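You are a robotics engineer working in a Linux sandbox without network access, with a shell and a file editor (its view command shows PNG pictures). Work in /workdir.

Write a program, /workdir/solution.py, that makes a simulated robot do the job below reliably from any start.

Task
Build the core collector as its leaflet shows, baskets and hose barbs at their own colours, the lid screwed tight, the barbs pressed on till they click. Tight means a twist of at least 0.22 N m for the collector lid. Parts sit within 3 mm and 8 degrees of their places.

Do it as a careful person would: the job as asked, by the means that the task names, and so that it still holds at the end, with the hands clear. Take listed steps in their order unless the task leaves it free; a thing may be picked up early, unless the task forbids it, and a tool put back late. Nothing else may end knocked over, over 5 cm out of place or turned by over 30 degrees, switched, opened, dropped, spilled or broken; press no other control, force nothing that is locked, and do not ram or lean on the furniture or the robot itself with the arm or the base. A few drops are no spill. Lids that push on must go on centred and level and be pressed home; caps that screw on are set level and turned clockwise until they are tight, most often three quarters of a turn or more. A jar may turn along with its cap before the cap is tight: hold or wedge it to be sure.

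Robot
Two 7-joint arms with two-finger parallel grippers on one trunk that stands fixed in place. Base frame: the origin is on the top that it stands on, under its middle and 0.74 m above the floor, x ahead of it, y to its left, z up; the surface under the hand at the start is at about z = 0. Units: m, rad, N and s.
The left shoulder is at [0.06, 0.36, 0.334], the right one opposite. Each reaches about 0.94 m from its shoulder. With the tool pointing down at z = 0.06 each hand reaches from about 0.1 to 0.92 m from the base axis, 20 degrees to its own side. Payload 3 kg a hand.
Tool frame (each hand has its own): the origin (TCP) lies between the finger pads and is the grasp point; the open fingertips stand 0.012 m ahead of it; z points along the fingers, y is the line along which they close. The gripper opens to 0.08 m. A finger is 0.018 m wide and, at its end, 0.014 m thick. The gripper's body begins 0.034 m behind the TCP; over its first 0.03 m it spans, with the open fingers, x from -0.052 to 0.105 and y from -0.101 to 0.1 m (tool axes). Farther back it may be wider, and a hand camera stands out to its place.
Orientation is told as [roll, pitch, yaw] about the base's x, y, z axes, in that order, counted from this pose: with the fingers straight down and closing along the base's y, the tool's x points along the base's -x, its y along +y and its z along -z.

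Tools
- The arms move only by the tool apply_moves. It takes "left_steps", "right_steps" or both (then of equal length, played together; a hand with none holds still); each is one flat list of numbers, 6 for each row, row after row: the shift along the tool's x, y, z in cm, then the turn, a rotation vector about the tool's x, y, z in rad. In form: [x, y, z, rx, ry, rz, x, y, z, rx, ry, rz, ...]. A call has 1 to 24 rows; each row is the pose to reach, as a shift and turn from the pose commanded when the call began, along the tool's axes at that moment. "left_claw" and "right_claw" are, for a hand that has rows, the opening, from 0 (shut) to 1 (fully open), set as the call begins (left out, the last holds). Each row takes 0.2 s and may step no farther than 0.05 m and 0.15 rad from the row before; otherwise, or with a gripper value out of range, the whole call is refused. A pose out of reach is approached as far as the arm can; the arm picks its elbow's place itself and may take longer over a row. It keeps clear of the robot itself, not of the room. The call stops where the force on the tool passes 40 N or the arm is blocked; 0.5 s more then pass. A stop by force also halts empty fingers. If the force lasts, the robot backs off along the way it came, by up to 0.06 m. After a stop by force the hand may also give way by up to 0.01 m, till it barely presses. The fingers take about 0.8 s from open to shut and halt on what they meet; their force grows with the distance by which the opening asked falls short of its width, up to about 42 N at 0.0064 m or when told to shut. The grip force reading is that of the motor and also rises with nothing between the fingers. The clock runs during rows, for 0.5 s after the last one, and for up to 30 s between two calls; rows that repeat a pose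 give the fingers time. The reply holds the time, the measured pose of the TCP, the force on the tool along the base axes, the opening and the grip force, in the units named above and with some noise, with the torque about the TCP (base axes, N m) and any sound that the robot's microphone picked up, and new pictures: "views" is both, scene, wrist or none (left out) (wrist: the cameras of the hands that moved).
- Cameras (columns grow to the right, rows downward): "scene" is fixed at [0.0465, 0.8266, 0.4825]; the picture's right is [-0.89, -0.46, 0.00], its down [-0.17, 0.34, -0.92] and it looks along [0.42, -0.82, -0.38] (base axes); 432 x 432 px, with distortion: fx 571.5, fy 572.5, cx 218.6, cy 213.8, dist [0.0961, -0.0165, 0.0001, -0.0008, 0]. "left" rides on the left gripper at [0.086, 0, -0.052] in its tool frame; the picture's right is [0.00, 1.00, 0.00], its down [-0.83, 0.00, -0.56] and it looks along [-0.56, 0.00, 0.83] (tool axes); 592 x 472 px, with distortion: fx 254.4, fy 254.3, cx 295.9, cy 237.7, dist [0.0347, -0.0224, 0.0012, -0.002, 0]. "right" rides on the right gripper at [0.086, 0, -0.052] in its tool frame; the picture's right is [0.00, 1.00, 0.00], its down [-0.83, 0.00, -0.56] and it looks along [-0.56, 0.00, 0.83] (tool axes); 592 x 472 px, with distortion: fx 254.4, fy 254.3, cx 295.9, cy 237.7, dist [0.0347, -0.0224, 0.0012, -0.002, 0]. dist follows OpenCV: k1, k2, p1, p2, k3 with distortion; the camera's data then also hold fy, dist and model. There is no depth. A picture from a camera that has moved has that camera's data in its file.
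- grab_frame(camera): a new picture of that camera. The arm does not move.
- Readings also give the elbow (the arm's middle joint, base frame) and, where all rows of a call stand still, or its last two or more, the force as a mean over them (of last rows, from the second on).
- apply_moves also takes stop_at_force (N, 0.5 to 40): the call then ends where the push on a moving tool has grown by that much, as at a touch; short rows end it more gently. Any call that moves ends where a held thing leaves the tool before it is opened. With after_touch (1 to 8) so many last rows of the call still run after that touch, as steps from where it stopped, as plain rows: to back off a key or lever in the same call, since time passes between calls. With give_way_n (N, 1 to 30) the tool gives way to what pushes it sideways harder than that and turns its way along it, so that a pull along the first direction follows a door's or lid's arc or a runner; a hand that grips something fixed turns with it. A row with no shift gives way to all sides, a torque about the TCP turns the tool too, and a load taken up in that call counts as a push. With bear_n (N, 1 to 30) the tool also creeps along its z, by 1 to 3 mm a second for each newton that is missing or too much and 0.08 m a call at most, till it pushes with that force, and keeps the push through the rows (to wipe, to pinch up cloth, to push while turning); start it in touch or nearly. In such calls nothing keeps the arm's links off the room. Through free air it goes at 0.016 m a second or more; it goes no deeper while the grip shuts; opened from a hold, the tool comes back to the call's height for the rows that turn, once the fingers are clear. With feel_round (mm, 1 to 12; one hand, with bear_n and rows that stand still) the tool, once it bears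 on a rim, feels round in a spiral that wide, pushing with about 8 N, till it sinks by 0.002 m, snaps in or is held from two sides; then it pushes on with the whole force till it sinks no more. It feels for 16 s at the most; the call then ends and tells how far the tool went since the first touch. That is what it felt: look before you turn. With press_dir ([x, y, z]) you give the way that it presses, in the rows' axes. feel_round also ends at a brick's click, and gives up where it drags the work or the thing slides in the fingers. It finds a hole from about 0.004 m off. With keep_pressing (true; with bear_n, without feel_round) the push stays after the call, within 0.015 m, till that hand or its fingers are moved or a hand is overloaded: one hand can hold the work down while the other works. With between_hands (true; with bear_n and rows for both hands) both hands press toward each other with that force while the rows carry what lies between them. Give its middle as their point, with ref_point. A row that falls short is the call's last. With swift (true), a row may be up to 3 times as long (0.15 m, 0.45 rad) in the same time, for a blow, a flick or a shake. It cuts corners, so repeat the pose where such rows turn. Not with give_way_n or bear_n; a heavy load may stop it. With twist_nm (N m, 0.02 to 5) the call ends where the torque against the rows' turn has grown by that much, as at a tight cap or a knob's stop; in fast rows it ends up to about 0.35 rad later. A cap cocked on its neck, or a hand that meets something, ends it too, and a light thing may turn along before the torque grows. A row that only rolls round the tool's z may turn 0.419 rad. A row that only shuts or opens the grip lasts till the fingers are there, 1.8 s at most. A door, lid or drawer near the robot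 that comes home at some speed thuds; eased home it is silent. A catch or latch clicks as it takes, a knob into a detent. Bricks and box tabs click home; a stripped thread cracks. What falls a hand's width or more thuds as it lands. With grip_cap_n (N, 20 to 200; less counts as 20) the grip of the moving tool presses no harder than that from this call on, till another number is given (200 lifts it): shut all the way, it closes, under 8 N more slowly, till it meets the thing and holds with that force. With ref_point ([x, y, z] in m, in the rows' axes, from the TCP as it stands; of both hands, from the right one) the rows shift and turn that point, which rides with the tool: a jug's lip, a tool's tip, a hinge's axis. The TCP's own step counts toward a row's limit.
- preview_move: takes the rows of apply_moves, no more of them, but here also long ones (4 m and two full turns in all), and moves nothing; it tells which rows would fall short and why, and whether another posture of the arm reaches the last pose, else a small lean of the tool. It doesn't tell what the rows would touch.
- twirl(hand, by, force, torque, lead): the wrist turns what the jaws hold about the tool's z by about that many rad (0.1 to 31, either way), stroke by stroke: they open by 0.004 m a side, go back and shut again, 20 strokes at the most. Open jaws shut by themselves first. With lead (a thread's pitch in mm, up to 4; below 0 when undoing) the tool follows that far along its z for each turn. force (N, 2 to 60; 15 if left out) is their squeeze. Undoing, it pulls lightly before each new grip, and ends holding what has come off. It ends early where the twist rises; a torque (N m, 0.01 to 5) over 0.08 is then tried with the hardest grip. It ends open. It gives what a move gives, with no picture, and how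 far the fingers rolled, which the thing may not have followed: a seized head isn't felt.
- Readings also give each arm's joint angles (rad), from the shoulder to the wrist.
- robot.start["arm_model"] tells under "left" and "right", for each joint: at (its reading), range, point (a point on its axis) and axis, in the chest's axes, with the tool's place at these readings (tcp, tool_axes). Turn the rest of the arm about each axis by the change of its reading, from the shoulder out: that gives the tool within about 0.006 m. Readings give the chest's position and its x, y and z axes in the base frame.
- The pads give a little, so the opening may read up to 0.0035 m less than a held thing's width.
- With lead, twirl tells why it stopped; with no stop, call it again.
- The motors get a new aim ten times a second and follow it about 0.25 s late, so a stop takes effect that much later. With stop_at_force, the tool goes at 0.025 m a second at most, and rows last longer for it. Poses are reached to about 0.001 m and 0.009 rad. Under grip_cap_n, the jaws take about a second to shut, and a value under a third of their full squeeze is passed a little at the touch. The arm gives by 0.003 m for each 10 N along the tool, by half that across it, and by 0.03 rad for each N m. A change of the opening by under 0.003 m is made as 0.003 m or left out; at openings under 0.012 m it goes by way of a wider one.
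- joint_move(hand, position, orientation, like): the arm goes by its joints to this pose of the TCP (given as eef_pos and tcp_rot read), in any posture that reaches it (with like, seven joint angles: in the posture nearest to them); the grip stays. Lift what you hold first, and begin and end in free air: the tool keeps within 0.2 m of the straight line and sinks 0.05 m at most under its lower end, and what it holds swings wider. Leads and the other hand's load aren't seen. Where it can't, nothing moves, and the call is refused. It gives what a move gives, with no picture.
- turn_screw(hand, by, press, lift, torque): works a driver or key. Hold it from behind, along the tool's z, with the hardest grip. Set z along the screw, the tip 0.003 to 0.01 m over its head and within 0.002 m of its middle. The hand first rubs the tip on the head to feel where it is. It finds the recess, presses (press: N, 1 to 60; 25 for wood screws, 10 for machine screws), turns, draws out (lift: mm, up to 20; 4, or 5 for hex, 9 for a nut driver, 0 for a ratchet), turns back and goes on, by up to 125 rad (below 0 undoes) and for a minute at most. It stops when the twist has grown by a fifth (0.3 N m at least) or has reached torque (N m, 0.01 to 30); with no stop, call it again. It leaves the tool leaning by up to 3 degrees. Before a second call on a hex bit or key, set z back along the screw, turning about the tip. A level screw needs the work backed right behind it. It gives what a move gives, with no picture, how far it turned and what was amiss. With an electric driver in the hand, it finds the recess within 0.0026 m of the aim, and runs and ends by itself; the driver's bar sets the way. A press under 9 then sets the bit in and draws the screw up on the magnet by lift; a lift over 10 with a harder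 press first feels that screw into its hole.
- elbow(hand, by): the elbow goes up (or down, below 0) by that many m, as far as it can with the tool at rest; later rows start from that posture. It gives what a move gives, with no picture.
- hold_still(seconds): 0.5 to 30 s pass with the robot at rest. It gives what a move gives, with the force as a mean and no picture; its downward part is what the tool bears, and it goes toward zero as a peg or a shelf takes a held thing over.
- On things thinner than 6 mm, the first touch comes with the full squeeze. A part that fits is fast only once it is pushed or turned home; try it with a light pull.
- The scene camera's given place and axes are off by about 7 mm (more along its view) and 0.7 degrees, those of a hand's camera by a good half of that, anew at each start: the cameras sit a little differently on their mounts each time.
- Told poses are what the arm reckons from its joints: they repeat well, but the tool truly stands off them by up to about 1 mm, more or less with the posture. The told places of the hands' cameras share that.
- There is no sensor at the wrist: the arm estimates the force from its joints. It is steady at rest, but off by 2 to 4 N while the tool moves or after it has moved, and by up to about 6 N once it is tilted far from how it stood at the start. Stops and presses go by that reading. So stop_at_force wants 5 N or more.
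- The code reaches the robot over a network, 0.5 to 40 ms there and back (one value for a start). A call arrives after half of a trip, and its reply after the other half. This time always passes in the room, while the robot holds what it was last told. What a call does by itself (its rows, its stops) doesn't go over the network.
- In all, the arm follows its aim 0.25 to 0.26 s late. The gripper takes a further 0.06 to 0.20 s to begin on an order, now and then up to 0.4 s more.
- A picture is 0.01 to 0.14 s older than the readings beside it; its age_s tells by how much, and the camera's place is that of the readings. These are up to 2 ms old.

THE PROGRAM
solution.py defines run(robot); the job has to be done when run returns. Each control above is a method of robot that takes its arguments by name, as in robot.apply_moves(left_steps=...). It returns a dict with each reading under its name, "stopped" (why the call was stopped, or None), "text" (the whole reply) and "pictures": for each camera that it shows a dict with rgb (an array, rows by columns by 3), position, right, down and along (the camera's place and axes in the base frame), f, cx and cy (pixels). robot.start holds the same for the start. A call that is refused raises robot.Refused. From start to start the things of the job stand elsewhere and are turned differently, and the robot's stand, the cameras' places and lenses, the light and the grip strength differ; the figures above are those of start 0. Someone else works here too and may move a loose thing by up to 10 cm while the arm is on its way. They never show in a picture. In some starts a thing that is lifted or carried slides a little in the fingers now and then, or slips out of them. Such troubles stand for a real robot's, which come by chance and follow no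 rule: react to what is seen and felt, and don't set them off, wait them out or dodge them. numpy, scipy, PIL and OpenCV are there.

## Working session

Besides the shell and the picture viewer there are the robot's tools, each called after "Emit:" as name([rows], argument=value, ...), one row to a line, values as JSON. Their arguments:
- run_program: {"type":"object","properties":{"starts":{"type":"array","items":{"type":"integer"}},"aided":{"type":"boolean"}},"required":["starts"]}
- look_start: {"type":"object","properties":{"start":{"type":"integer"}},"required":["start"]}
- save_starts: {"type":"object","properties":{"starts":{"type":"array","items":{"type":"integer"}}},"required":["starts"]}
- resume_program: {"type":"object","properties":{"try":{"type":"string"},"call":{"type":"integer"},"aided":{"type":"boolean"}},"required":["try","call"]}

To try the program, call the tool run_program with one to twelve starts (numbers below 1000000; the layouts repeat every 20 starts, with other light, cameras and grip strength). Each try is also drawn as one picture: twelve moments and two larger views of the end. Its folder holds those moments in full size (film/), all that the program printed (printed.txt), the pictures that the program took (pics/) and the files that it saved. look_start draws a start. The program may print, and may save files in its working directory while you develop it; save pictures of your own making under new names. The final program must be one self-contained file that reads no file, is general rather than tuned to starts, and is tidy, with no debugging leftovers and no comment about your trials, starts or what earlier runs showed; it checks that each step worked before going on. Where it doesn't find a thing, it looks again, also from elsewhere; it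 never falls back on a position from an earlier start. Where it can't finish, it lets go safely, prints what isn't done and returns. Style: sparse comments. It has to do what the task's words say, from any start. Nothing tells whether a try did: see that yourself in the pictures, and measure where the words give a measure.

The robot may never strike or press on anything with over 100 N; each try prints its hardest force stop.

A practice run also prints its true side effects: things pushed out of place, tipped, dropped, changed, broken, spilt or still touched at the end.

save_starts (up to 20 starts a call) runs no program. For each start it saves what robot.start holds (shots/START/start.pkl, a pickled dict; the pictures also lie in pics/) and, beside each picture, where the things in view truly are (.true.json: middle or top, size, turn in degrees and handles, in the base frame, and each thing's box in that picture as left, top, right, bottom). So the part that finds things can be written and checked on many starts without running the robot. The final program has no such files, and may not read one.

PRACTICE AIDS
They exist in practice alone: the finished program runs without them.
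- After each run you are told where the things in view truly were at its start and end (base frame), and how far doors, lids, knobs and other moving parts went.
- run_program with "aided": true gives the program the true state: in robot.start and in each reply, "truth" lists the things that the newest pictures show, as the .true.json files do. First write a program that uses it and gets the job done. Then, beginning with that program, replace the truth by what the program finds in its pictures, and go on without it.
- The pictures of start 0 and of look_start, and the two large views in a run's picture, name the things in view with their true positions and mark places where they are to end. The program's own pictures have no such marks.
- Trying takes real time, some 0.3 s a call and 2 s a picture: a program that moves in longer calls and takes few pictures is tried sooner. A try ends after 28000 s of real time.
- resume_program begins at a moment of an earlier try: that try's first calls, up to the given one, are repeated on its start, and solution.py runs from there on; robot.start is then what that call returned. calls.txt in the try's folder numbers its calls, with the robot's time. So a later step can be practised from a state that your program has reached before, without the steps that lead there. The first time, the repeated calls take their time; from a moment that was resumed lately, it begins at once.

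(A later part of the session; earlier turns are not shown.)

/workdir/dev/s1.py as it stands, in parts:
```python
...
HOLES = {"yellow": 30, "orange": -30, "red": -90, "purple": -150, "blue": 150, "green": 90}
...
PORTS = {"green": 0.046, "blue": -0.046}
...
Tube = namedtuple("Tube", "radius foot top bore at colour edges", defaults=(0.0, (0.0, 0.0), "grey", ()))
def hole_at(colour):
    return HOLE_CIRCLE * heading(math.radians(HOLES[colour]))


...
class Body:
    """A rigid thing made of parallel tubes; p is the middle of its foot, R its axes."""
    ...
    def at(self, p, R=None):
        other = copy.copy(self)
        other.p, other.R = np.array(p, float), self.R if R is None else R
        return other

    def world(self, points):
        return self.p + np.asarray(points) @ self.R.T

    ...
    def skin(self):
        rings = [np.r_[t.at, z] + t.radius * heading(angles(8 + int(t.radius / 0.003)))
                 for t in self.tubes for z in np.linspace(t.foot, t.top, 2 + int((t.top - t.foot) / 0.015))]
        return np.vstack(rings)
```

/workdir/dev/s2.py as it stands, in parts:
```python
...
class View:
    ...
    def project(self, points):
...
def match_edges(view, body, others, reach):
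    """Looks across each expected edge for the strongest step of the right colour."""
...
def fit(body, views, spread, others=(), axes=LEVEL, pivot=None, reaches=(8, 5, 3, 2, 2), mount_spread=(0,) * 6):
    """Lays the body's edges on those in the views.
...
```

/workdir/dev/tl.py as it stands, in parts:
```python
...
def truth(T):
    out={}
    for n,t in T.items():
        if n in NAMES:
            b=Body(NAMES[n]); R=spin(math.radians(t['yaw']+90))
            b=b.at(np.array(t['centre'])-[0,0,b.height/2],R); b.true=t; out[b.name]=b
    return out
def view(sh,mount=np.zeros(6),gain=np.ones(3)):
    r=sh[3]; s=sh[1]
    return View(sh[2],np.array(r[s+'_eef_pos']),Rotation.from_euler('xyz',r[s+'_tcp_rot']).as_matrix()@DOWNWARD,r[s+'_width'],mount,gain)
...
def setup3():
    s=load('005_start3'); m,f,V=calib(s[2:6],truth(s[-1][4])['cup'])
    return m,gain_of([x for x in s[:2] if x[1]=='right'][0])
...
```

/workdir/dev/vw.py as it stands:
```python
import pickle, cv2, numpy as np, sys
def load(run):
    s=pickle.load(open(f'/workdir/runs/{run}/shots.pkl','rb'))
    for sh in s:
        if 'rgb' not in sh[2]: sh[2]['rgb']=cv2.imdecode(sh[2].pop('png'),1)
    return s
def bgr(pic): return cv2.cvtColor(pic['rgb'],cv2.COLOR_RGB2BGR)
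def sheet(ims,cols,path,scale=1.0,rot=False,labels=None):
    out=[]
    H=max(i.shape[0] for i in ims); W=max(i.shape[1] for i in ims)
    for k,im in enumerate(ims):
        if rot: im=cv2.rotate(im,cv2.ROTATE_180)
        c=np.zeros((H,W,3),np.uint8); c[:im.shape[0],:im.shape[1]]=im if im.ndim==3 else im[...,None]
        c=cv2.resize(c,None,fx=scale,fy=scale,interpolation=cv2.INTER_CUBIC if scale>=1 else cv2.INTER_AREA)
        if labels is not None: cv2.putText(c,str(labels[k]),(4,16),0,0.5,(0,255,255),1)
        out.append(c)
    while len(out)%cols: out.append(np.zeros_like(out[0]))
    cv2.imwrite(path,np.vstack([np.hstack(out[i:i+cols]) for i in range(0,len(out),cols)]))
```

```bash
cd /workdir/dev && cat e6.py e7.py e8.py e9.py e10.py t3.py; cd /workdir; python3 dev/kin.py; ls shots/3 shots/3/pics; cat shots/3/pics/*right*.true.json | head -c 5000; nproc
```

```text
def run(robot):
    L, R = Arm(robot, "left"), Arm(robot, "right")
    T = robot.T
    def snap(a, tag):
        robot.tag = tag
        robot.grab_frame(camera=a.side)
    def C(n): return np.array(T[n]["centre"])
    def tell(n): robot.note(n, T[n])
    a = R
    snap(a, "x"); robot.grab_frame(camera="scene")
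    cup = C("collector cup")
    def pick(n, z, yaw, opening, hover=0.13, off=np.zeros(3), **k):
        for _ in range(2):
            a.move(at_height(C(n) + off, hover), tool_axes(yaw), opening=opening, rest=1); snap(a, "hover " + n)
        a.move(at_height(C(n) + off, z + 0.03), step=0.02, rest=1); snap(a, "near " + n); tell(n)
        a.move(at_height(C(n) + off, z), step=0.008, rest=1); snap(a, "at " + n)
        a.grip(0, **k); snap(a, "grip " + n); tell(n)
        a.move(at_height(a.aim_p, hover), step=0.02, rest=1); snap(a, "held " + n); tell(n)
    def down(z, f=8, step=0.0015, **k):
        return a.move(at_height(a.aim_p, z), step=step, stop_at_force=f, **k)
    for col, ang in (("blue", 150), ("green", 90)):
        n = col + " core basket"
        pick(n, 0.049, math.pi / 2, 0.035)
        ang = math.radians(ang)
        hole = C("basket carousel") + 0.035 * heading(ang)
        yaw = min((ang - math.pi / 2, ang + math.pi / 2), key=lambda y: abs(wrap(y - a.bearing(cup) - 0.785)))
        a.move(at_height(hole, 0.13), tool_axes(yaw))
        a.move(at_height(hole, 0.095), step=0.01, rest=1); snap(a, "over " + n); tell(n)
        a.move(at_height(hole + a.p - C(n), 0.091), step=0.01, rest=1); snap(a, "over " + n); tell(n)
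        down(0.06, 6); snap(a, "in " + n); tell(n)
        a.grip(0.028); a.move(at_height(hole, 0.13), step=0.015, rest=1); snap(a, "done " + n); tell(n)
    n = "seal ring"
    yaw = math.pi / 2
    off = 0.062 * heading(0)
    pick(n, 0.0235, yaw, 0.025, off=off)
    cup = C("collector cup")
    d = a.p - C(n)
    a.move(at_height(cup + d, 0.13), rest=1); snap(a, "over " + n); tell(n)
    a.move(at_height(a.aim_p + cup - C(n), 0.08), step=0.01, rest=1); snap(a, "over " + n); tell(n); tell("collector cup")
    a.move(at_height(a.aim_p + cup - C(n), 0.074), step=0.01, rest=1); snap(a, "over " + n); tell(n)
    down(0.055, 6, 0.001); snap(a, "in " + n); tell(n)
    a.grip(0.018); snap(a, "let " + n); tell(n)
    a.move(at_height(a.aim_p, 0.13), step=0.015, rest=1); snap(a, "done " + n); tell(n); robot.grab_frame(camera="scene")
    a.move(at_height(cup, 0.14), rest=1); snap(a, "done " + n); tell(n); tell("collector cup")


def run(robot):
    L, R = Arm(robot, "left"), Arm(robot, "right")
    T = robot.T
    def snap(a, tag):
        robot.tag = tag
        robot.grab_frame(camera=a.side)
    def C(n): return np.array(T[n]["centre"])
    def tell(n): robot.note(n, T[n])
    a = R
    snap(a, "x"); robot.grab_frame(camera="scene")
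    cup = C("collector cup")
    def pick(n, z, yaw, opening, hover=0.13, off=np.zeros(3), **k):
        for _ in range(2):
            a.move(at_height(C(n) + off, hover), tool_axes(yaw), opening=opening, rest=1); snap(a, "hover " + n)
        a.move(at_height(C(n) + off, z + 0.03), step=0.02, rest=1); snap(a, "near " + n); tell(n)
        a.move(at_height(C(n) + off, z), step=0.008, rest=1); snap(a, "at " + n)
        a.grip(0, **k); snap(a, "grip " + n); tell(n)
        a.move(at_height(a.aim_p, hover), step=0.02, rest=1); snap(a, "held " + n); tell(n)
    def down(z, f=8, step=0.0015, **k):
        return a.move(at_height(a.aim_p, z), step=step, stop_at_force=f, **k)
    n = "seal ring"
    a.move(a.aim_p + [0.0012, 0, 0], rest=1); snap(a, "over " + n); tell(n)
    down(0.055, 6, 0.001); snap(a, "in " + n); tell(n)
    a.grip(0.012); snap(a, "let " + n); tell(n)
    a.move(at_height(a.aim_p, 0.14), step=0.015, rest=1); snap(a, "done " + n); tell(n)
    a.move(at_height(cup, 0.14), rest=1); snap(a, "done " + n); tell(n); tell("collector cup")
    n = "collector lid"
    pick(n, 0.055, math.pi / 2, 0.06, hover=0.15)
    d = a.p - C(n)
    a.move(at_height(cup + d, 0.15), rest=1); snap(a, "over " + n); tell(n)
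    a.move(at_height(a.aim_p + cup - C(n), 0.115), step=0.01, rest=1); snap(a, "over " + n); tell(n); tell("collector cup")
    a.move(at_height(a.aim_p + cup - C(n), 0.108), step=0.01, rest=1); snap(a, "over " + n); tell(n)
    down(0.08, 6, 0.001); snap(a, "in " + n); tell(n); tell("collector cup"); tell("seal ring")
    r = robot.twirl(hand="right", by=12.0, force=20, torque=0.3, lead=2.0)
    a.read(r); a.sync()
    snap(a, "twirled"); tell(n); tell("collector cup"); tell("seal ring")
    a.move(at_height(a.aim_p, 0.17), step=0.015, rest=1); snap(a, "done " + n); tell(n)


def run(robot):
    L, R = Arm(robot, "left"), Arm(robot, "right")
    T = robot.T
    def snap(a, tag):
        robot.tag = tag
        robot.grab_frame(camera=a.side)
    def C(n): return np.array(T[n]["centre"])
    def tell():
        l, c = T["collector lid"], T["collector cup"]
        robot.note("lid", l["centre"], l["yaw"], l["tilt"], "cup", c["centre"], c["yaw"], "hand", round(math.degrees(a.yaw_of(a.p, a.R)), 1), a.p, a.width, "F", a.force, "M", a.moment)
    a = R
    def down(z, f=8, step=0.0015, **k):
        return a.move(at_height(a.aim_p, z), step=step, stop_at_force=f, **k)
    yaw = a.yaw_of(a.p, a.R)
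    a.move(a.aim_p, tool_axes(yaw + 1.2), rest=1); snap(a, "x"); tell()
    a.move(a.aim_p + at_height(C("collector cup") - C("collector lid"), 0) * 0.5, rest=1); snap(a, "x"); tell()
    down(0.08, 6, 0.001); snap(a, "in"); tell()
    P = a.aim_p.copy()
    top = yaw + 1.2
    S = 4 * math.pi / 5
    for stroke in range(7):
        Q = a.aim_p - [0, 0, 0.003 * S / 6.28]
        ok = a.move(Q, tool_axes(top - S), swing=0.1, twist_nm=0.35); snap(a, "turn"); tell()
        if not ok: break
        a.grip(0.044)
        Q = at_height(P, Q[2] + (0.003 if stroke == 0 else 0))
        a.move(Q + [0, 0, 0.003]); a.move(Q + [0, 0, 0.003], tool_axes(top), swing=0.3); a.move(Q); snap(a, "back"); tell()
        a.grip(0)
    for k in range(10):
        a.move(a.aim_p, turn([0, 0, -0.04]) @ a.aim_R, swing=0.02); snap(a, "turn"); tell()
    a.grip(0.044); snap(a, "open"); tell()


def run(robot):
    L, R = Arm(robot, "left"), Arm(robot, "right")
    T = robot.T
    def snap(a, tag):
        robot.tag = tag
        robot.grab_frame(camera=a.side)
    def C(n): return np.array(T[n]["centre"])
    def tell(n): robot.note(n, T[n])
    a = R
    a.move(at_height(a.aim_p, 0.17), step=0.015, rest=1); snap(a, "lid")
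    a.move(at_height(a.aim_p, 0.17), tool_axes(1.4), rest=1); snap(a, "lid")
    def pick(n, z, yaw, opening, hover=0.15, off=np.zeros(3), **k):
        a.move(at_height(C(n) + off, hover), tool_axes(yaw), opening=opening, rest=1); snap(a, "hover " + n)
        a.move(at_height(C(n) + off, z + 0.03), step=0.02, rest=1); snap(a, "near " + n); tell(n)
        a.move(at_height(C(n) + off, z), step=0.008, rest=1); snap(a, "at " + n)
        a.grip(0, **k); snap(a, "grip " + n); tell(n)
        a.move(at_height(a.aim_p, hover), step=0.02, rest=1); snap(a, "held " + n); tell(n)
    def down(z, f=8, step=0.0015, **k):
        return a.move(at_height(a.aim_p, z), step=step, stop_at_force=f, **k)
    for n, add, err in (("probe hose barb", math.pi, 0), ("vacuum hose barb", 0, 0.0015)):
        pick(n, 0.025, 0.0, 0.03)
        lid = C("collector lid"); ang = math.radians(T["collector lid"]["yaw"]) + add
        port = lid + 0.046 * heading(ang)
        yaw = min((ang, ang + math.pi), key=lambda y: abs(wrap(y - a.bearing(lid) - 0.785)))
        a.move(at_height(port, 0.15), tool_axes(yaw), rest=1); snap(a, "over " + n); tell(n)
        a.move(at_height(port + a.p - C(n) + [err, 0, 0], 0.115), step=0.01, rest=1); snap(a, "over " + n); tell(n); robot.note(port)
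        down(0.09, 6, 0.001); snap(a, "touch " + n); tell(n)
        for k in range(10):
            a.move(a.aim_p - [0, 0, 0.0015], step=0.0005, rest=2); snap(a, "press " + n); tell(n)
            if a.force[2] > 28: break
        for k in range(4):
            a.move(a.aim_p + [0, 0, 0.003 if a.force[2] > 8 else 0.001], step=0.001, rest=2); snap(a, "pull " + n); tell(n)
        a.grip(0.028); a.move(at_height(a.aim_p, 0.16), step=0.015, rest=1); snap(a, "done " + n); tell(n); tell("collector cup")


def run(robot):
    L, R = Arm(robot, "left"), Arm(robot, "right")
    a = R
    spot = np.array([0.27, 0.19, 0.008])
    yaw = a.bearing(spot)
    a.move(at_height(spot, 0.17), tool_axes(yaw), opening=0.03)
    for deg in (0, 40, 50, 60, 70, -20, -30, -40):
        a.move(at_height(spot, 0.08), tool_axes(yaw, math.radians(deg)), rest=1)
        a.move(at_height(spot, 0.06 if abs(deg - 20) > 45 else 0.04), step=0.005, stop_at_force=8)
        a.move(at_height(spot, 0.015), step=0.001, stop_at_force=6)
        a.move(a.aim_p - [0, 0, 0.001], rest=2)
        robot.note(deg, a.p, a.force, a.moment, a.q)
        robot.tag = str(deg); robot.grab_frame(camera="scene"); robot.grab_frame(camera="right")
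        a.move(at_height(spot, 0.08), step=0.01)
from tl import *
s=load('005_start10'); T=truth(s[-1][4]); t=time.time()
m,f,V=calib(s[2:6],T['cup']); print(m*1e3,f.support,f.body.p*1e3,time.time()-t)
m,g=setup3(); ims=[]
for r,i,n in (('006',4,'sieve'),('006',7,'sieve'),('006',13,'carousel'),('006',16,'carousel'),('006',22,'yellow basket'),('006',26,'yellow basket'),('007',23,'ring'),('007',29,'ring'),('008',9,'lid'),('008',15,'lid'),('011',3,'green barb'),('011',8,'green barb')):
    sh=load(r+'_start3')[i]; T=truth(sh[4]); v=view(sh,m,g)
    f=fit(T[n],[v],(.002,.002,.001,.01,.01,.03),T.values())
    print(n,(f.body.p-T[n].p)*1e3,np.degrees(turn_of(f.body.R@T[n].R.T)),round(f.support,2),round(f.seen,2))
    ims.append(draw(v,[f.body],T.values(),k=450))
sheet(ims,4,'/workdir/v/a.png')
[0.6145 0.3601 0.5257]
[[-1. -0. -0.]
 [-0.  1. -0.]
 [ 0. -0. -1.]]
[[0.06   0.3601 0.3341]
 [0.06   0.3601 0.3341]
 [0.06   0.3601 0.6502]
 [0.1425 0.3601 0.6502]
 [0.5265 0.3601 0.7326]
 [0.5265 0.3601 0.7326]
 [0.6145 0.3602 0.6257]]
[[ 0.  0. -1.]
 [-0.  1.  0.]
 [ 0. -0. -1.]
 [-0.  1.  0.]
 [-1. -0. -0.]
 [-0.  1. -0.]
 [ 0.  0.  1.]]
[ 0.6145 -0.3599  0.5256]
[[-1.  0. -0.]
 [ 0.  1. -0.]
 [ 0. -0. -1.]]
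[[ 0.06   -0.3599  0.3341]
 [ 0.06   -0.3599  0.3341]
 [ 0.0601 -0.3599  0.6502]
 [ 0.1425 -0.3599  0.6501]
 [ 0.5265 -0.3599  0.7326]
 [ 0.5265 -0.3599  0.7326]
 [ 0.6144 -0.3599  0.6256]]
[[ 0.  0.  1.]
 [ 0.  1.  0.]
 [ 0. -0.  1.]
 [ 0.  1.  0.]
 [ 1. -0. -0.]
 [ 0.  1. -0.]
 [-0. -0. -1.]]
[ 0.24975355 -0.00034973  0.10006569] [[-1.    -0.002  0.002]
 [-0.002  1.     0.   ]
 [-0.002  0.    -1.   ]] 0.32062020950779174 [ 0.1345787  -0.27333207  0.64007057] [ 0.21995585 -0.08334815  0.30707186]
[ 0.25143068 -0.19010997  0.09987207] [[-1.    -0.001 -0.003]
 [-0.001  1.    -0.004]
 [ 0.003 -0.004 -1.   ]] 0.21412821189445294 [-0.20434577 -0.19879061  0.43818533] [ 0.16518052 -0.17534289  0.30714407]
shots/3:
pics
start.pkl

shots/3/pics:
000_left.json
000_left.png
000_left.true.json
000_right.json
000_right.png
000_right.true.json
000_scene.json
000_scene.png
000_scene.true.json
{"time_s": 0.0, "things": [{"name": "sieve disc", "centre": [0.259, 0.178, 0.019], "size": [0.105, 0.105, 0.022], "yaw": -66.0, "tilt": 0, "foot_top_z": [0.008, 0.03]}, {"name": "basket carousel", "centre": [0.415, 0.215, 0.02], "size": [0.105, 0.105, 0.023], "yaw": -55.0, "tilt": 0, "foot_top_z": [0.008, 0.031]}, {"name": "red core basket", "centre": [0.39, -0.02, 0.031], "size": [0.017, 0.017, 0.046], "yaw": -90.0, "tilt": 0, "foot_top_z": [0.008, 0.054], "box": [510, -10, 553, 21]}, {"name": "orange core basket", "centre": [0.39, 0.1, 0.031], "size": [0.017, 0.017, 0.046], "yaw": -90.0, "tilt": 0, "foot_top_z": [0.008, 0.054]}, {"name": "yellow core basket", "centre": [0.433, -0.105, 0.031], "size": [0.017, 0.017, 0.046], "yaw": 97.0, "tilt": 0, "foot_top_z": [0.008, 0.054], "box": [427, 39, 460, 58]}, {"name": "green core basket", "centre": [0.39, 0.06, 0.031], "size": [0.017, 0.017, 0.046],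 "yaw": -90.0, "tilt": 0, "foot_top_z": [0.008, 0.054], "box": [570, 1, 600, 28]}, {"name": "blue core basket", "centre": [0.39, -0.06, 0.031], "size": [0.017, 0.017, 0.046], "yaw": -90.0, "tilt": 0, "foot_top_z": [0.008, 0.054], "box": [477, -12, 517, 17]}, {"name": "purple core basket", "centre": [0.39, 0.02, 0.031], "size": [0.017, 0.017, 0.046], "yaw": -90.0, "tilt": 0, "foot_top_z": [0.008, 0.054], "box": [541, -7, 586, 25]}, {"name": "seal ring", "centre": [0.27, -0.168, 0.012], "size": [0.131, 0.131, 0.008], "yaw": -102.0, "tilt": 0, "foot_top_z": [0.008, 0.016]}, {"name": "collector lid", "centre": [0.425, -0.205, 0.035], "size": [0.129, 0.129, 0.054], "yaw": -90.0, "tilt": 0, "foot_top_z": [0.008, 0.062], "box": [302, -23, 419, 104]}, {"name": "vacuum hose barb", "centre": [0.45, 0.03, 0.025], "size": [0.017, 0.017, 0.033], "yaw": -90.0, "tilt": 0, "foot_top_z": [0.008, 0.041], "box": [525, 61, 556, 78]}, {"name": "probe hose barb", "centre": [0.45, -0.03, 0.025], "size": [0.017, 0.017, 0.033], "yaw": -90.0, "tilt": 0, "foot_top_z": [0.008, 0.041], "box": [481, 60, 508, 76]}, {"name": "core collector leaflet", "centre": [0.62, 0.0, 0.133], "size": [0.42, 0.193, 0.265], "yaw": -90.0, "tilt": 0, "foot_top_z": [0.0, 0.265], "box": [331, 127, 611, 355]}, {"name": "grey sorting bin", "centre": [0.6, -0.395, 0.028], "size": [0.13, 0.2, 0.055], "yaw": -90.0, "tilt": 0, "foot_top_z": [0.0, 0.055], "box": [149, 108, 266, 246]}, {"name": "yellow sorting bin", "centre": [0.6, 0.395, 0.028], "size": [0.13, 0.2, 0.055], "yaw": -90.0, "tilt": 0, "foot_top_z": [0.0, 0.055]}, {"name": "teal sorting bin", "centre": [0.6, -0.55, 0.028], "size": [0.13, 0.2, 0.055], "yaw": -90.0, "tilt": 0, "foot_top_z": [0.0, 0.055], "box": [23, 107, 181, 246]}]}2
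```

View /workdir/start0/pics/000_scene.png

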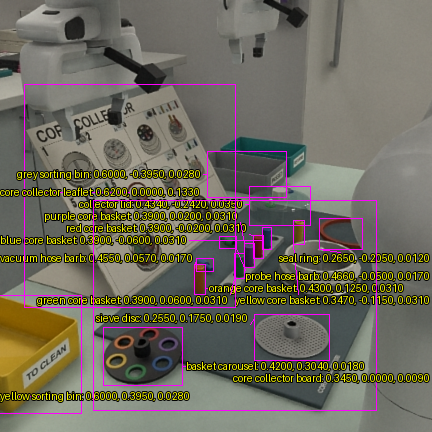

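```bash
cd /workdir && cat > dev/lay.py <<'E'
import json,glob,numpy as np
ab={'sieve disc':'sv','basket carousel':'ca','seal ring':'rg','collector lid':'ld','vacuum hose barb':'Bb','probe hose barb':'Gb','collector cup':'cup'}
for k in range(20):
    T={}
    for f in glob.glob(f'shots/{k}/pics/*.true.json'):
        for t in json.load(open(f))['things']: T[t['name']]=t
    s=f'{k:2d} '
    for n,t in sorted(T.items()):
        a=ab.get(n) or (n[0] if 'core basket' in n else None)
        if not a: continue
        c=t['centre']
        if 'core basket' in n and t['yaw']==-90 and t['tilt']==0: continue
        s+=f"{a}({c[0]*100:.0f},{c[1]*100:.0f}"+(f",t{t['tilt']:.0f}" if t['tilt'] else '')+(f",y{t['yaw']:.0f}" if a in('ca',) else '')+') '
    print(s)
E
python3 dev/lay.py; cd dev; cat e4.py; python3 - <<'E'
from vw import *
ims=[]
for k in (0,10,13):
    s=load(f'005_start{k}')
    ims+= [bgr(s[0][2]),bgr(s[1][2])]
sheet(ims,2,'/workdir/v/a.png',rot=True)
E
```

```text
 0 ca(42,30,t7,y-71) ld(43,-24) o(43,12) Gb(47,-5,t90) rg(26,-20) sv(26,18) Bb(46,6,t90) y(35,-12) 
 1 ca(41,24,y-82) ld(42,-20) o(42,11) Gb(45,-3) rg(26,-20) sv(24,15) Bb(45,3) y(43,-11) 
 2 ca(40,30,t8,y38) ld(43,-17) o(38,16) Gb(46,-5,t90) rg(26,-20) sv(24,22) Bb(43,2,t90) y(32,-9) 
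 3 ca(42,22,y-55) ld(42,-20) Gb(45,-3) rg(27,-17) sv(26,18) Bb(45,3) y(43,-10) 
 4 ca(42,22,y-55) ld(42,-20) o(43,11) Gb(45,-0,t90) rg(26,-20) sv(18,26) Bb(45,3) y(34,-10) 
 5 ca(39,25,y-87) b(30,-4) ld(42,-18) o(33,16) Gb(44,-1,t90) rg(26,-16) sv(24,28) Bb(44,11,t90) y(34,-7) 
 6 ca(40,28,y-162) cup(27,5) ld(42,-16) o(35,16) Gb(43,5,t90) sv(23,21) Bb(46,11,t90) y(28,-6) 
 7 ca(36,29,y26) ld(38,-20) o(36,17) Gb(37,-5,t90) rg(22,-20) sv(17,23) Bb(40,3) y(27,-11) 
 8 ca(40,19,y-63) ld(42,-30) o(30,-0) Gb(46,-12,t90) rg(26,-30) sv(18,16) Bb(44,-4,t90) 
 9 ca(41,31,y-9) ld(44,-14) g(42,11) o(37,12) Gb(45,4,t90) rg(25,-11) sv(26,24) Bb(45,8) y(43,-4) 
10 ca(42,16,y-55) b(36,-11) ld(40,-27) Gb(45,-8) rg(23,-24) sv(25,20) Bb(42,-5,t90) 
11 ca(45,27,y-89) ld(42,-16) o(28,17) Gb(45,2) rg(26,-16) sv(26,33) Bb(45,8) y(31,-6) 
12 ca(42,16,y10) b(43,-8) ld(43,-22) o(33,12) Gb(45,-3) sv(24,22) Bb(45,0,t90) y(36,-10) 
13 ca(43,17,y174) ld(42,-30) o(33,0) Gb(45,-13) p(42,-8) rg(25,-32) sv(29,20,t7) Bb(47,-10,t90) y(33,-21) 
14 ca(39,23,y171) ld(42,-20) o(36,10) Gb(46,-5,t90) rg(26,-20) sv(26,22) Bb(45,3) y(43,-10) 
15 ca(42,24,y90) ld(42,-24) o(40,15) Gb(44,-2,t90) rg(26,-20) sv(22,26) Bb(45,3) y(36,-10) 
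16 ca(44,21,y25) ld(42,-20) o(33,10) Gb(45,-3) rg(26,-18) sv(25,26) Bb(44,6,t90) 
17 ca(42,38,y13) b(42,2) ld(41,-17) o(36,25) Gb(45,7) rg(26,-10) sv(27,41,t6) Bb(45,13) y(31,0) 
18 ca(42,31,y144) b(36,3) ld(41,-17) o(41,20) Gb(45,7) r(42,6) rg(26,-10) sv(26,26) Bb(45,13) y(42,-0) 
19 ca(43,24,y-180) ld(42,-20) o(34,15) Gb(45,-3) rg(26,-20) sv(28,25) Bb(46,5,t90) 

import pickle
def run(robot):
    L, R = Arm(robot, "left"), Arm(robot, "right")
    shots = []
    T = {t["name"]: t for t in robot.start["truth"]}
    def snap(a, tag):
        r = robot.grab_frame(camera=a.side)
        T.update({t["name"]: t for t in r["truth"]})
        shots.append((tag, a.side, r["pictures"][a.side], {k: v for k, v in a.reply.items() if k not in ("pictures", "truth")}, dict(T)))
    for a in (L, R):
        a.move(at_height(a.aim_p, max(a.aim_p[2], 0.31)))
    order = sorted((L, R), key=lambda a: a.sign * a.aim_p[1], )
    for a in order:
        a.move([0.40, a.sign * 0.2, 0.31], tool_axes(0, 0.3), rest=1)
    for a in order:
        snap(a, "ov")
    L.park()
    cup = np.array(T["collector cup"]["centre"])
    a = R
    for rel, back, z, pitch in ((-1.2, -0.02, 0.14, 0), (0.3, -0.02, 0.14, 0), (1.8, -0.02, 0.14, 0), (0, 0.0, 0.15, 0.5)):
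        yaw = a.bearing(cup) + rel
        a.move(at_height(cup - back * heading(yaw), z), tool_axes(yaw, pitch), rest=1)
        snap(a, "cup")
    pickle.dump(shots, open("shots.pkl", "wb"))
```

View /workdir/v/a.png

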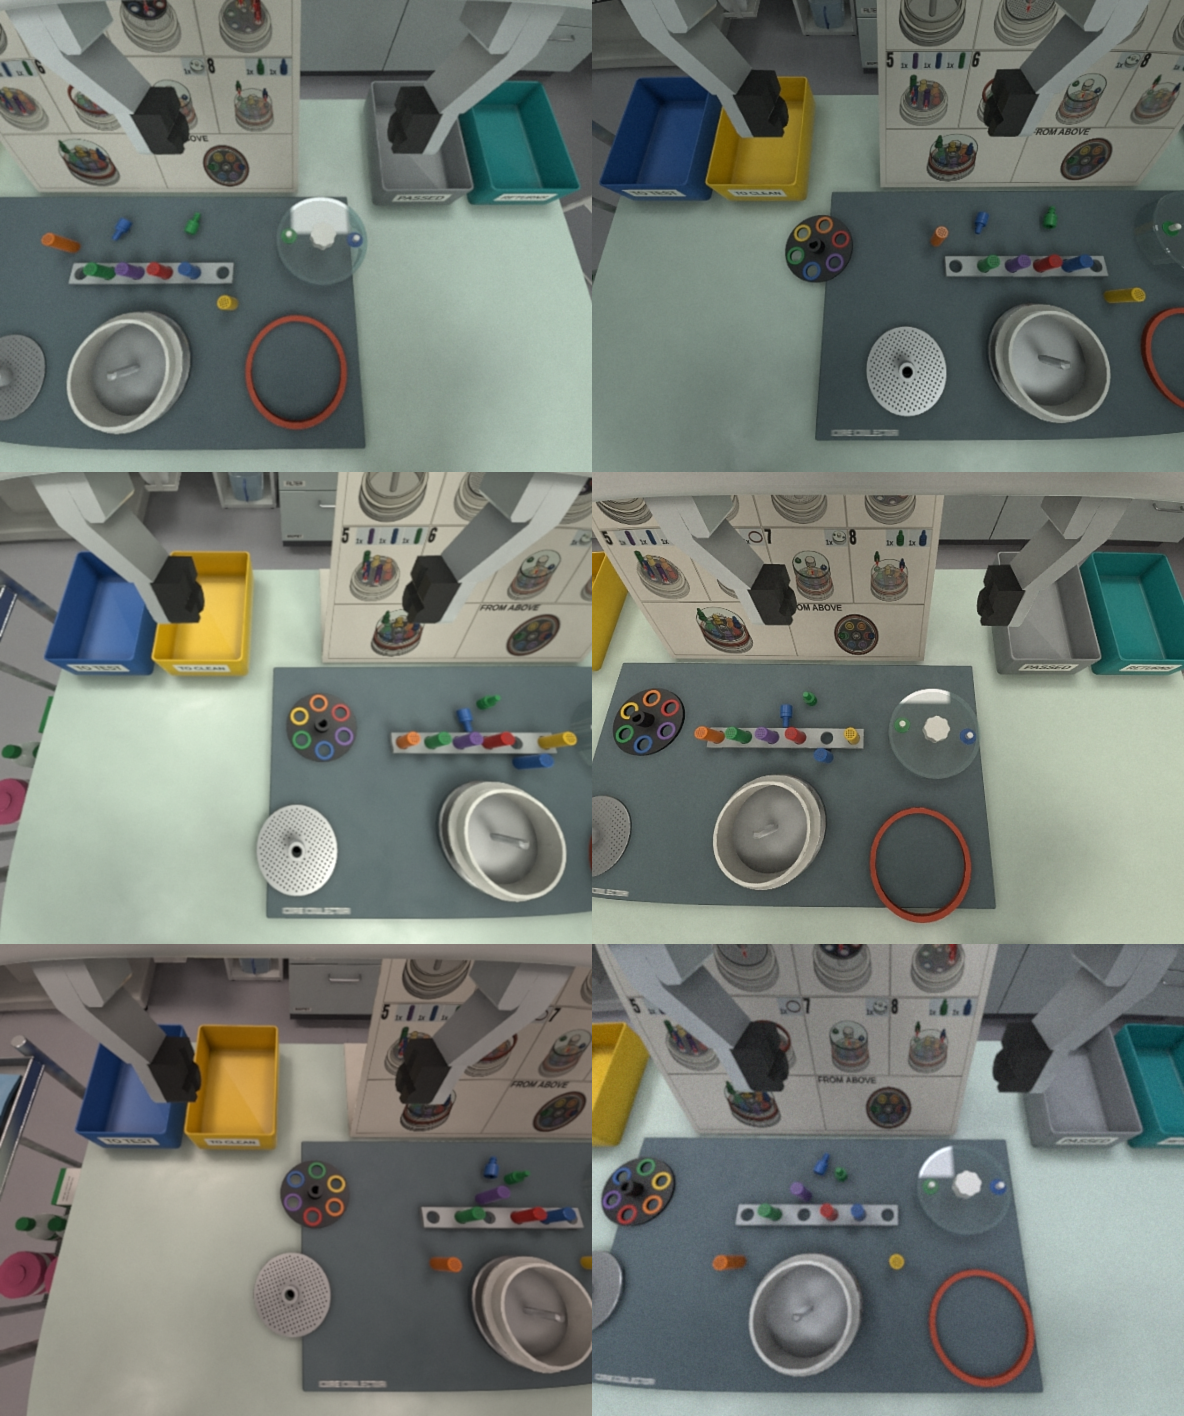

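```bash
cd /workdir/dev; python3 - <<'E'
from tl import *
for r in ('006','007','008','010','011'):
    s=load(r+'_start3'); print(r,' '.join(f'{i}:{x[0][:14].replace(" ","_")}' for i,x in enumerate(s)))
m,g=setup3(); ims=[]
for r,i,n in (('006',4,'sieve'),('006',6,'sieve'),('006',13,'carousel'),('006',15,'carousel'),('006',22,'yellow basket'),('006',25,'yellow basket'),('011',4,'green barb'),('011',7,'green barb'),('008',10,'lid')):
    sh=load(r+'_start3')[i]; T=truth(sh[4]); v=view(sh,m,g); b=T[n]
    u=v.project(b.world(b.skin())); x0,y0,x1,y1=np.clip(np.r_[u.min(0)-8,u.max(0)+8],0,[580,460,592,472]).astype(int)
    im=bgr(sh[2])[y0:y1,x0:x1]; k=480/max(im.shape); im=cv2.resize(im,None,fx=k,fy=k,interpolation=cv2.INTER_CUBIC)
    ims.append(cv2.convertScaleAbs(im,alpha=1.5))
sheet(ims,3,'/workdir/v/a.png',rot=True)
E
```

```text
006 0:ov 1:ov 2:hover_sieve_di 3:hover_sieve_di 4:near_sieve_dis 5:at_sieve_disc 6:grip_sieve_dis 7:held_sieve_dis 8:over_sieve_dis 9:in_sieve_disc 10:done_sieve_dis 11:hover_basket_c 12:hover_basket_c 13:near_basket_ca 14:at_basket_caro 15:grip_basket_ca 16:held_basket_ca 17:over_basket_ca 18:in_basket_caro 19:done_basket_ca 20:hover_yellow_c 21:hover_yellow_c 22:near_yellow_co 23:at_yellow_core 24:grip_yellow_co 25:held_yellow_co 26:over_yellow_co 27:in_yellow_core 28:done_yellow_co 29:hover_orange_c 30:hover_orange_c 31:near_orange_co 32:at_orange_core 33:grip_orange_co 34:held_orange_co 35:over_orange_co 36:in_orange_core 37:done_orange_co 38:hover_red_core 39:hover_red_core 40:near_red_core_ 41:at_red_core_ba 42:grip_red_core_ 43:held_red_core_ 44:over_red_core_ 45:in_red_core_ba 46:done_red_core_ 47:hover_purple_c 48:hover_purple_c 49:near_purple_co 50:at_purple_core 51:grip_purple_co 52:held_purple_co 53:over_purple_co 54:in_purple_core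 55:done_purple_co 56:hover_blue_cor 57:hover_blue_cor 58:near_blue_core 59:at_blue_core_b 60:grip_blue_core 61:held_blue_core 62:over_blue_core 63:in_blue_core_b 64:done_blue_core 65:hover_green_co 66:hover_green_co 67:near_green_cor 68:at_green_core_ 69:grip_green_cor 70:held_green_cor 71:over_green_cor 72:in_green_core_ 73:done_green_cor
007 0:x 1:x 2:hover_blue_cor 3:hover_blue_cor 4:near_blue_core 5:at_blue_core_b 6:grip_blue_core 7:held_blue_core 8:over_blue_core 9:over_blue_core 10:in_blue_core_b 11:done_blue_core 12:hover_green_co 13:hover_green_co 14:near_green_cor 15:at_green_core_ 16:grip_green_cor 17:held_green_cor 18:over_green_cor 19:over_green_cor 20:in_green_core_ 21:done_green_cor 22:hover_seal_rin 23:hover_seal_rin 24:near_seal_ring 25:at_seal_ring 26:grip_seal_ring 27:held_seal_ring 28:over_seal_ring 29:over_seal_ring 30:over_seal_ring 31:in_seal_ring 32:let_seal_ring 33:done_seal_ring 34:done_seal_ring 35:done_seal_ring
008 0:x 1:x 2:over_seal_ring 3:in_seal_ring 4:let_seal_ring 5:done_seal_ring 6:done_seal_ring 7:hover_collecto 8:hover_collecto 9:near_collector 10:at_collector_l 11:grip_collector 12:held_collector 13:over_collector 14:over_collector 15:over_collector 16:in_collector_l 17:twirled 18:done_collector
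010 0:x 1:x 2:in 3:turn 4:back 5:turn 6:back 7:turn 8:back 9:turn 10:turn 11:turn 12:turn 13:turn 14:turn 15:turn 16:turn 17:turn 18:turn 19:turn 20:open
011 0:lid 1:lid 2:hover_probe_ho 3:near_probe_hos 4:at_probe_hose_ 5:grip_probe_hos 6:held_probe_hos 7:over_probe_hos 8:over_probe_hos 9:touch_probe_ho 10:press_probe_ho 11:press_probe_ho 12:press_probe_ho 13:press_probe_ho 14:press_probe_ho 15:press_probe_ho 16:pull_probe_hos 17:pull_probe_hos 18:pull_probe_hos 19:pull_probe_hos 20:done_probe_hos 21:hover_vacuum_h 22:near_vacuum_ho 23:at_vacuum_hose 24:grip_vacuum_ho 25:held_vacuum_ho 26:over_vacuum_ho 27:over_vacuum_ho 28:touch_vacuum_h 29:press_vacuum_h 30:press_vacuum_h 31:press_vacuum_h 32:press_vacuum_h 33:press_vacuum_h 34:press_vacuum_h 35:press_vacuum_h 36:press_vacuum_h 37:press_vacuum_h 38:press_vacuum_h 39:pull_vacuum_ho 40:pull_vacuum_ho 41:pull_vacuum_ho 42:pull_vacuum_ho 43:done_vacuum_ho
```

View /workdir/v/a.png

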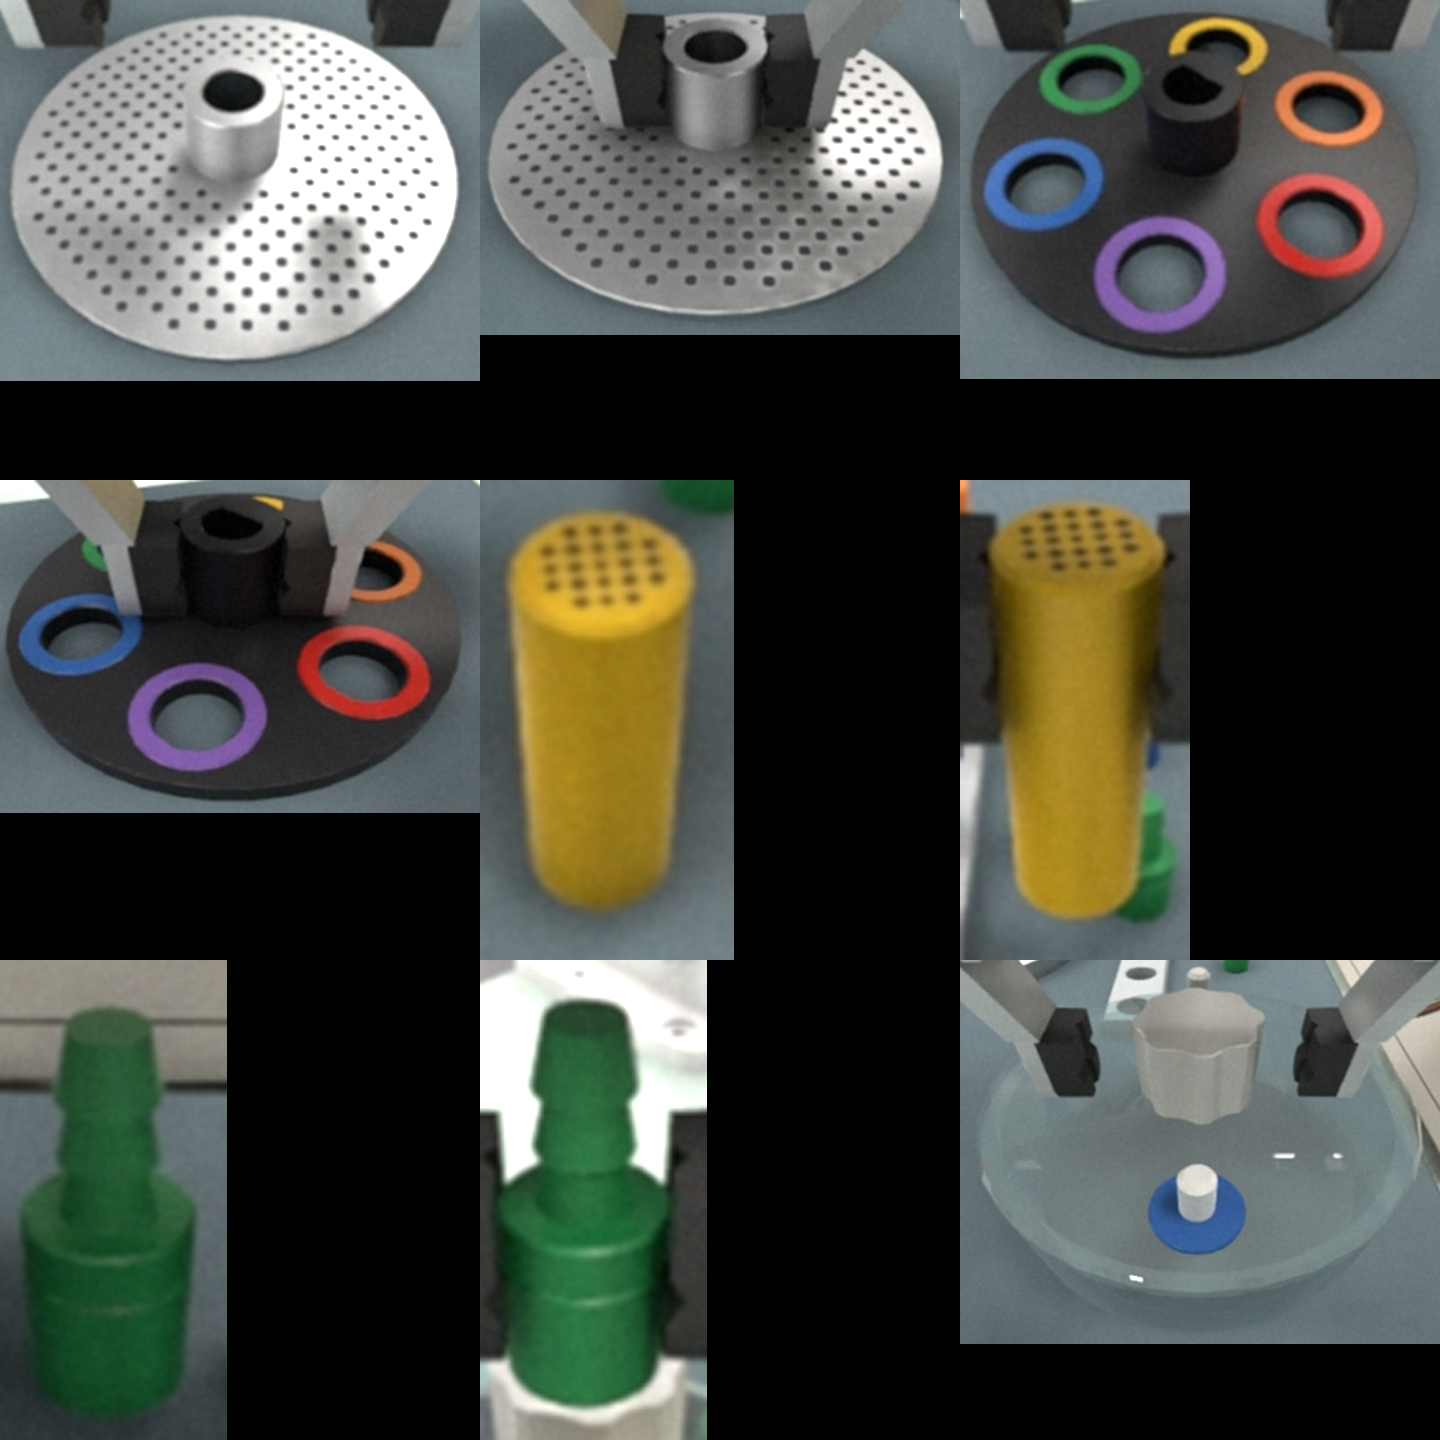

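```bash
cd /workdir/dev; cat > d1.py <<'E'
from tl import *
from scipy.optimize import least_squares
m,g=setup3(); print(m*1e3)
S={r:load(r+'_start3') for r in ('006','007','008','010','011')}
def dimfit(name,items,make,x0,rounds=3,upright=True):
    obs=[]
    for r,i,*n in items:
        n=n[0] if n else name
        sh=S[r][i]; T=truth(sh[4]); obs.append((view(sh,m,g),T[n],list(T.values()),n))
    x=np.r_[x0,np.zeros(3*len(obs))]; k=len(x0)
    for rd in range(rounds):
        rec=[]
        for j,(v,b,O,n) in enumerate(obs):
            tubes=make(x[:k]*1e-3,b.colour); bb=Body(n,b.p+x[k+3*j:k+3*j+3]*1e-3,b.R,tubes)
            if b.kind in('carousel','lid'):
                bb=bb.at(bb.p,fit(bb,[v],(.002,.002,.002,0,0,.02),O).body.R)
            ms=match_edges(v,bb,[o for o in O if o.name!=n],(6,3,2)[rd]); q=0
            for ti,t in enumerate(tubes):
                for e in t.edges:
                    M=ms[q]; q+=1; f=M.found
                    r0=t.bore if e in('bore','hollow') else t.radius
                    rec.append((j,bb.R,ti,e,(M.points[f,:2]-t.at)/r0,(M.points[f,2]-t.foot)/(t.top-t.foot),M.pixels[f],M.normals[f]))
        def res(x):
            out=[]
            for j,R,ti,e,d,s,px,nn in rec:
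                v,b,O,n=obs[j]; t=make(x[:k]*1e-3,b.colour)[ti]; r0=t.bore if e in('bore','hollow') else t.radius
                P=np.c_[np.array(t.at)+d*r0,t.foot+s*(t.top-t.foot)]@R.T+b.p+x[k+3*j:k+3*j+3]*1e-3
                out.append(np.sum((v.project(P)-px)*nn,1))
            return np.r_[np.concatenate(out),x[k:]/0.4*1.2,(x[:k]-x0)*.3]
        x=least_squares(res,x,loss='soft_l1',f_scale=.6).x
    r=res(x); print(name,x[:k],'med',np.median(abs(r)).round(2),'off',x[k:].reshape(-1,3).mean(0),x[k:].reshape(-1,3).std(0))
if __name__=='__main__':
    dimfit('sieve',[('006',i) for i in (2,4,5,6,7,8,9,10)],lambda d,c:[Tube(d[0],d[1],d[2],edges=('side',)),Tube(.011,.004,d[3],d[4],edges=('bore',))],np.array([52.5,0,2,22,6]))
    dimfit('carousel',[('006',i) for i in (11,13,14,15,16,17,18,19)],lambda d,c:[Tube(.0525,0,.004),Tube(.011,.004,.023)]+[Tube(d[0],d[1]-.0003,d[1],d[3],hole_at(c)[:2]*d[2]/.035,c,('side',)) for c in HOLES],np.array([12.8,5,35,9]))
    dimfit('basket',[('006',20+9*k+i,c+' basket') for k,c in enumerate(list(HOLES)[:4]) for i in (1,2,3,5,6)],lambda d,c:[Tube(d[0],d[1],d[2],colour=c,edges=('side',))],np.array([8.5,0,46]))
    dimfit('barb',[('011',i,'green barb') for i in (2,3,4,6,7,8,20)]+[('011',i,'blue barb') for i in (21,22,23,25,26,27,43)],lambda d,c:[Tube(d[0],d[1],d[2],colour=c,edges=('side',)),Tube(d[3],d[2],d[4],colour=c,edges=('side',))],np.array([8.3,0,18,4,33]))
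    dimfit('ring',[('007',i) for i in (22,24,25,27,28,29)],lambda d,c:[Tube(d[0],d[1],d[2],d[3],colour='red',edges=('side','hollow'))],np.array([65.5,0,8,59.5]))
    dimfit('lid',[('008',i) for i in (7,9,10,12,13,14)]+[('011',0),('011',1),('011',7),('010',20)],lambda d,c:[Tube(0.0645,0,.035,colour='clear'),Tube(d[0],d[1],d[2],colour='white',edges=('side',))]+[Tube(d[3],d[4]-.0003,d[4],0.,(0.,np.sign(y)*d[5]),c,('side',)) for c,y in PORTS.items()]+[Tube(0.004,0.036,0.046,0.0,(0.0,y)) for y in PORTS.values()],np.array([16.5,35,54,11,36,46]))
E
python3 d1.py
```

```text
[ 1.83 -0.51  2.85  1.33  4.56 -3.64]
sieve [52.31  2.22  3.54 21.26  6.45] med 0.26 off [-0.54  0.1  -0.06] [0.31 0.39 0.32]
carousel [13.42  4.82 36.03  9.  ] med 0.15 off [-0.74  0.2   0.03] [0.31 0.25 0.27]
basket [ 8.39  1.72 45.61] med 0.27 off [-0.24  0.06 -0.06] [0.41 0.27 0.35]
barb [ 8.76 -0.43 16.8   4.25 31.62] med 0.45 off [-0.56  0.25  0.07] [0.64 0.2  0.34]
ring [65.35  0.66  7.86 58.73] med 0.27 off [-0.11 -0.33  0.02] [0.23 0.39 0.27]
lid [16.46 34.1  53.33 11.33 35.   45.99] med 0.6 off [-0.53  0.08 -0.04] [0.35 0.18 0.29]
```

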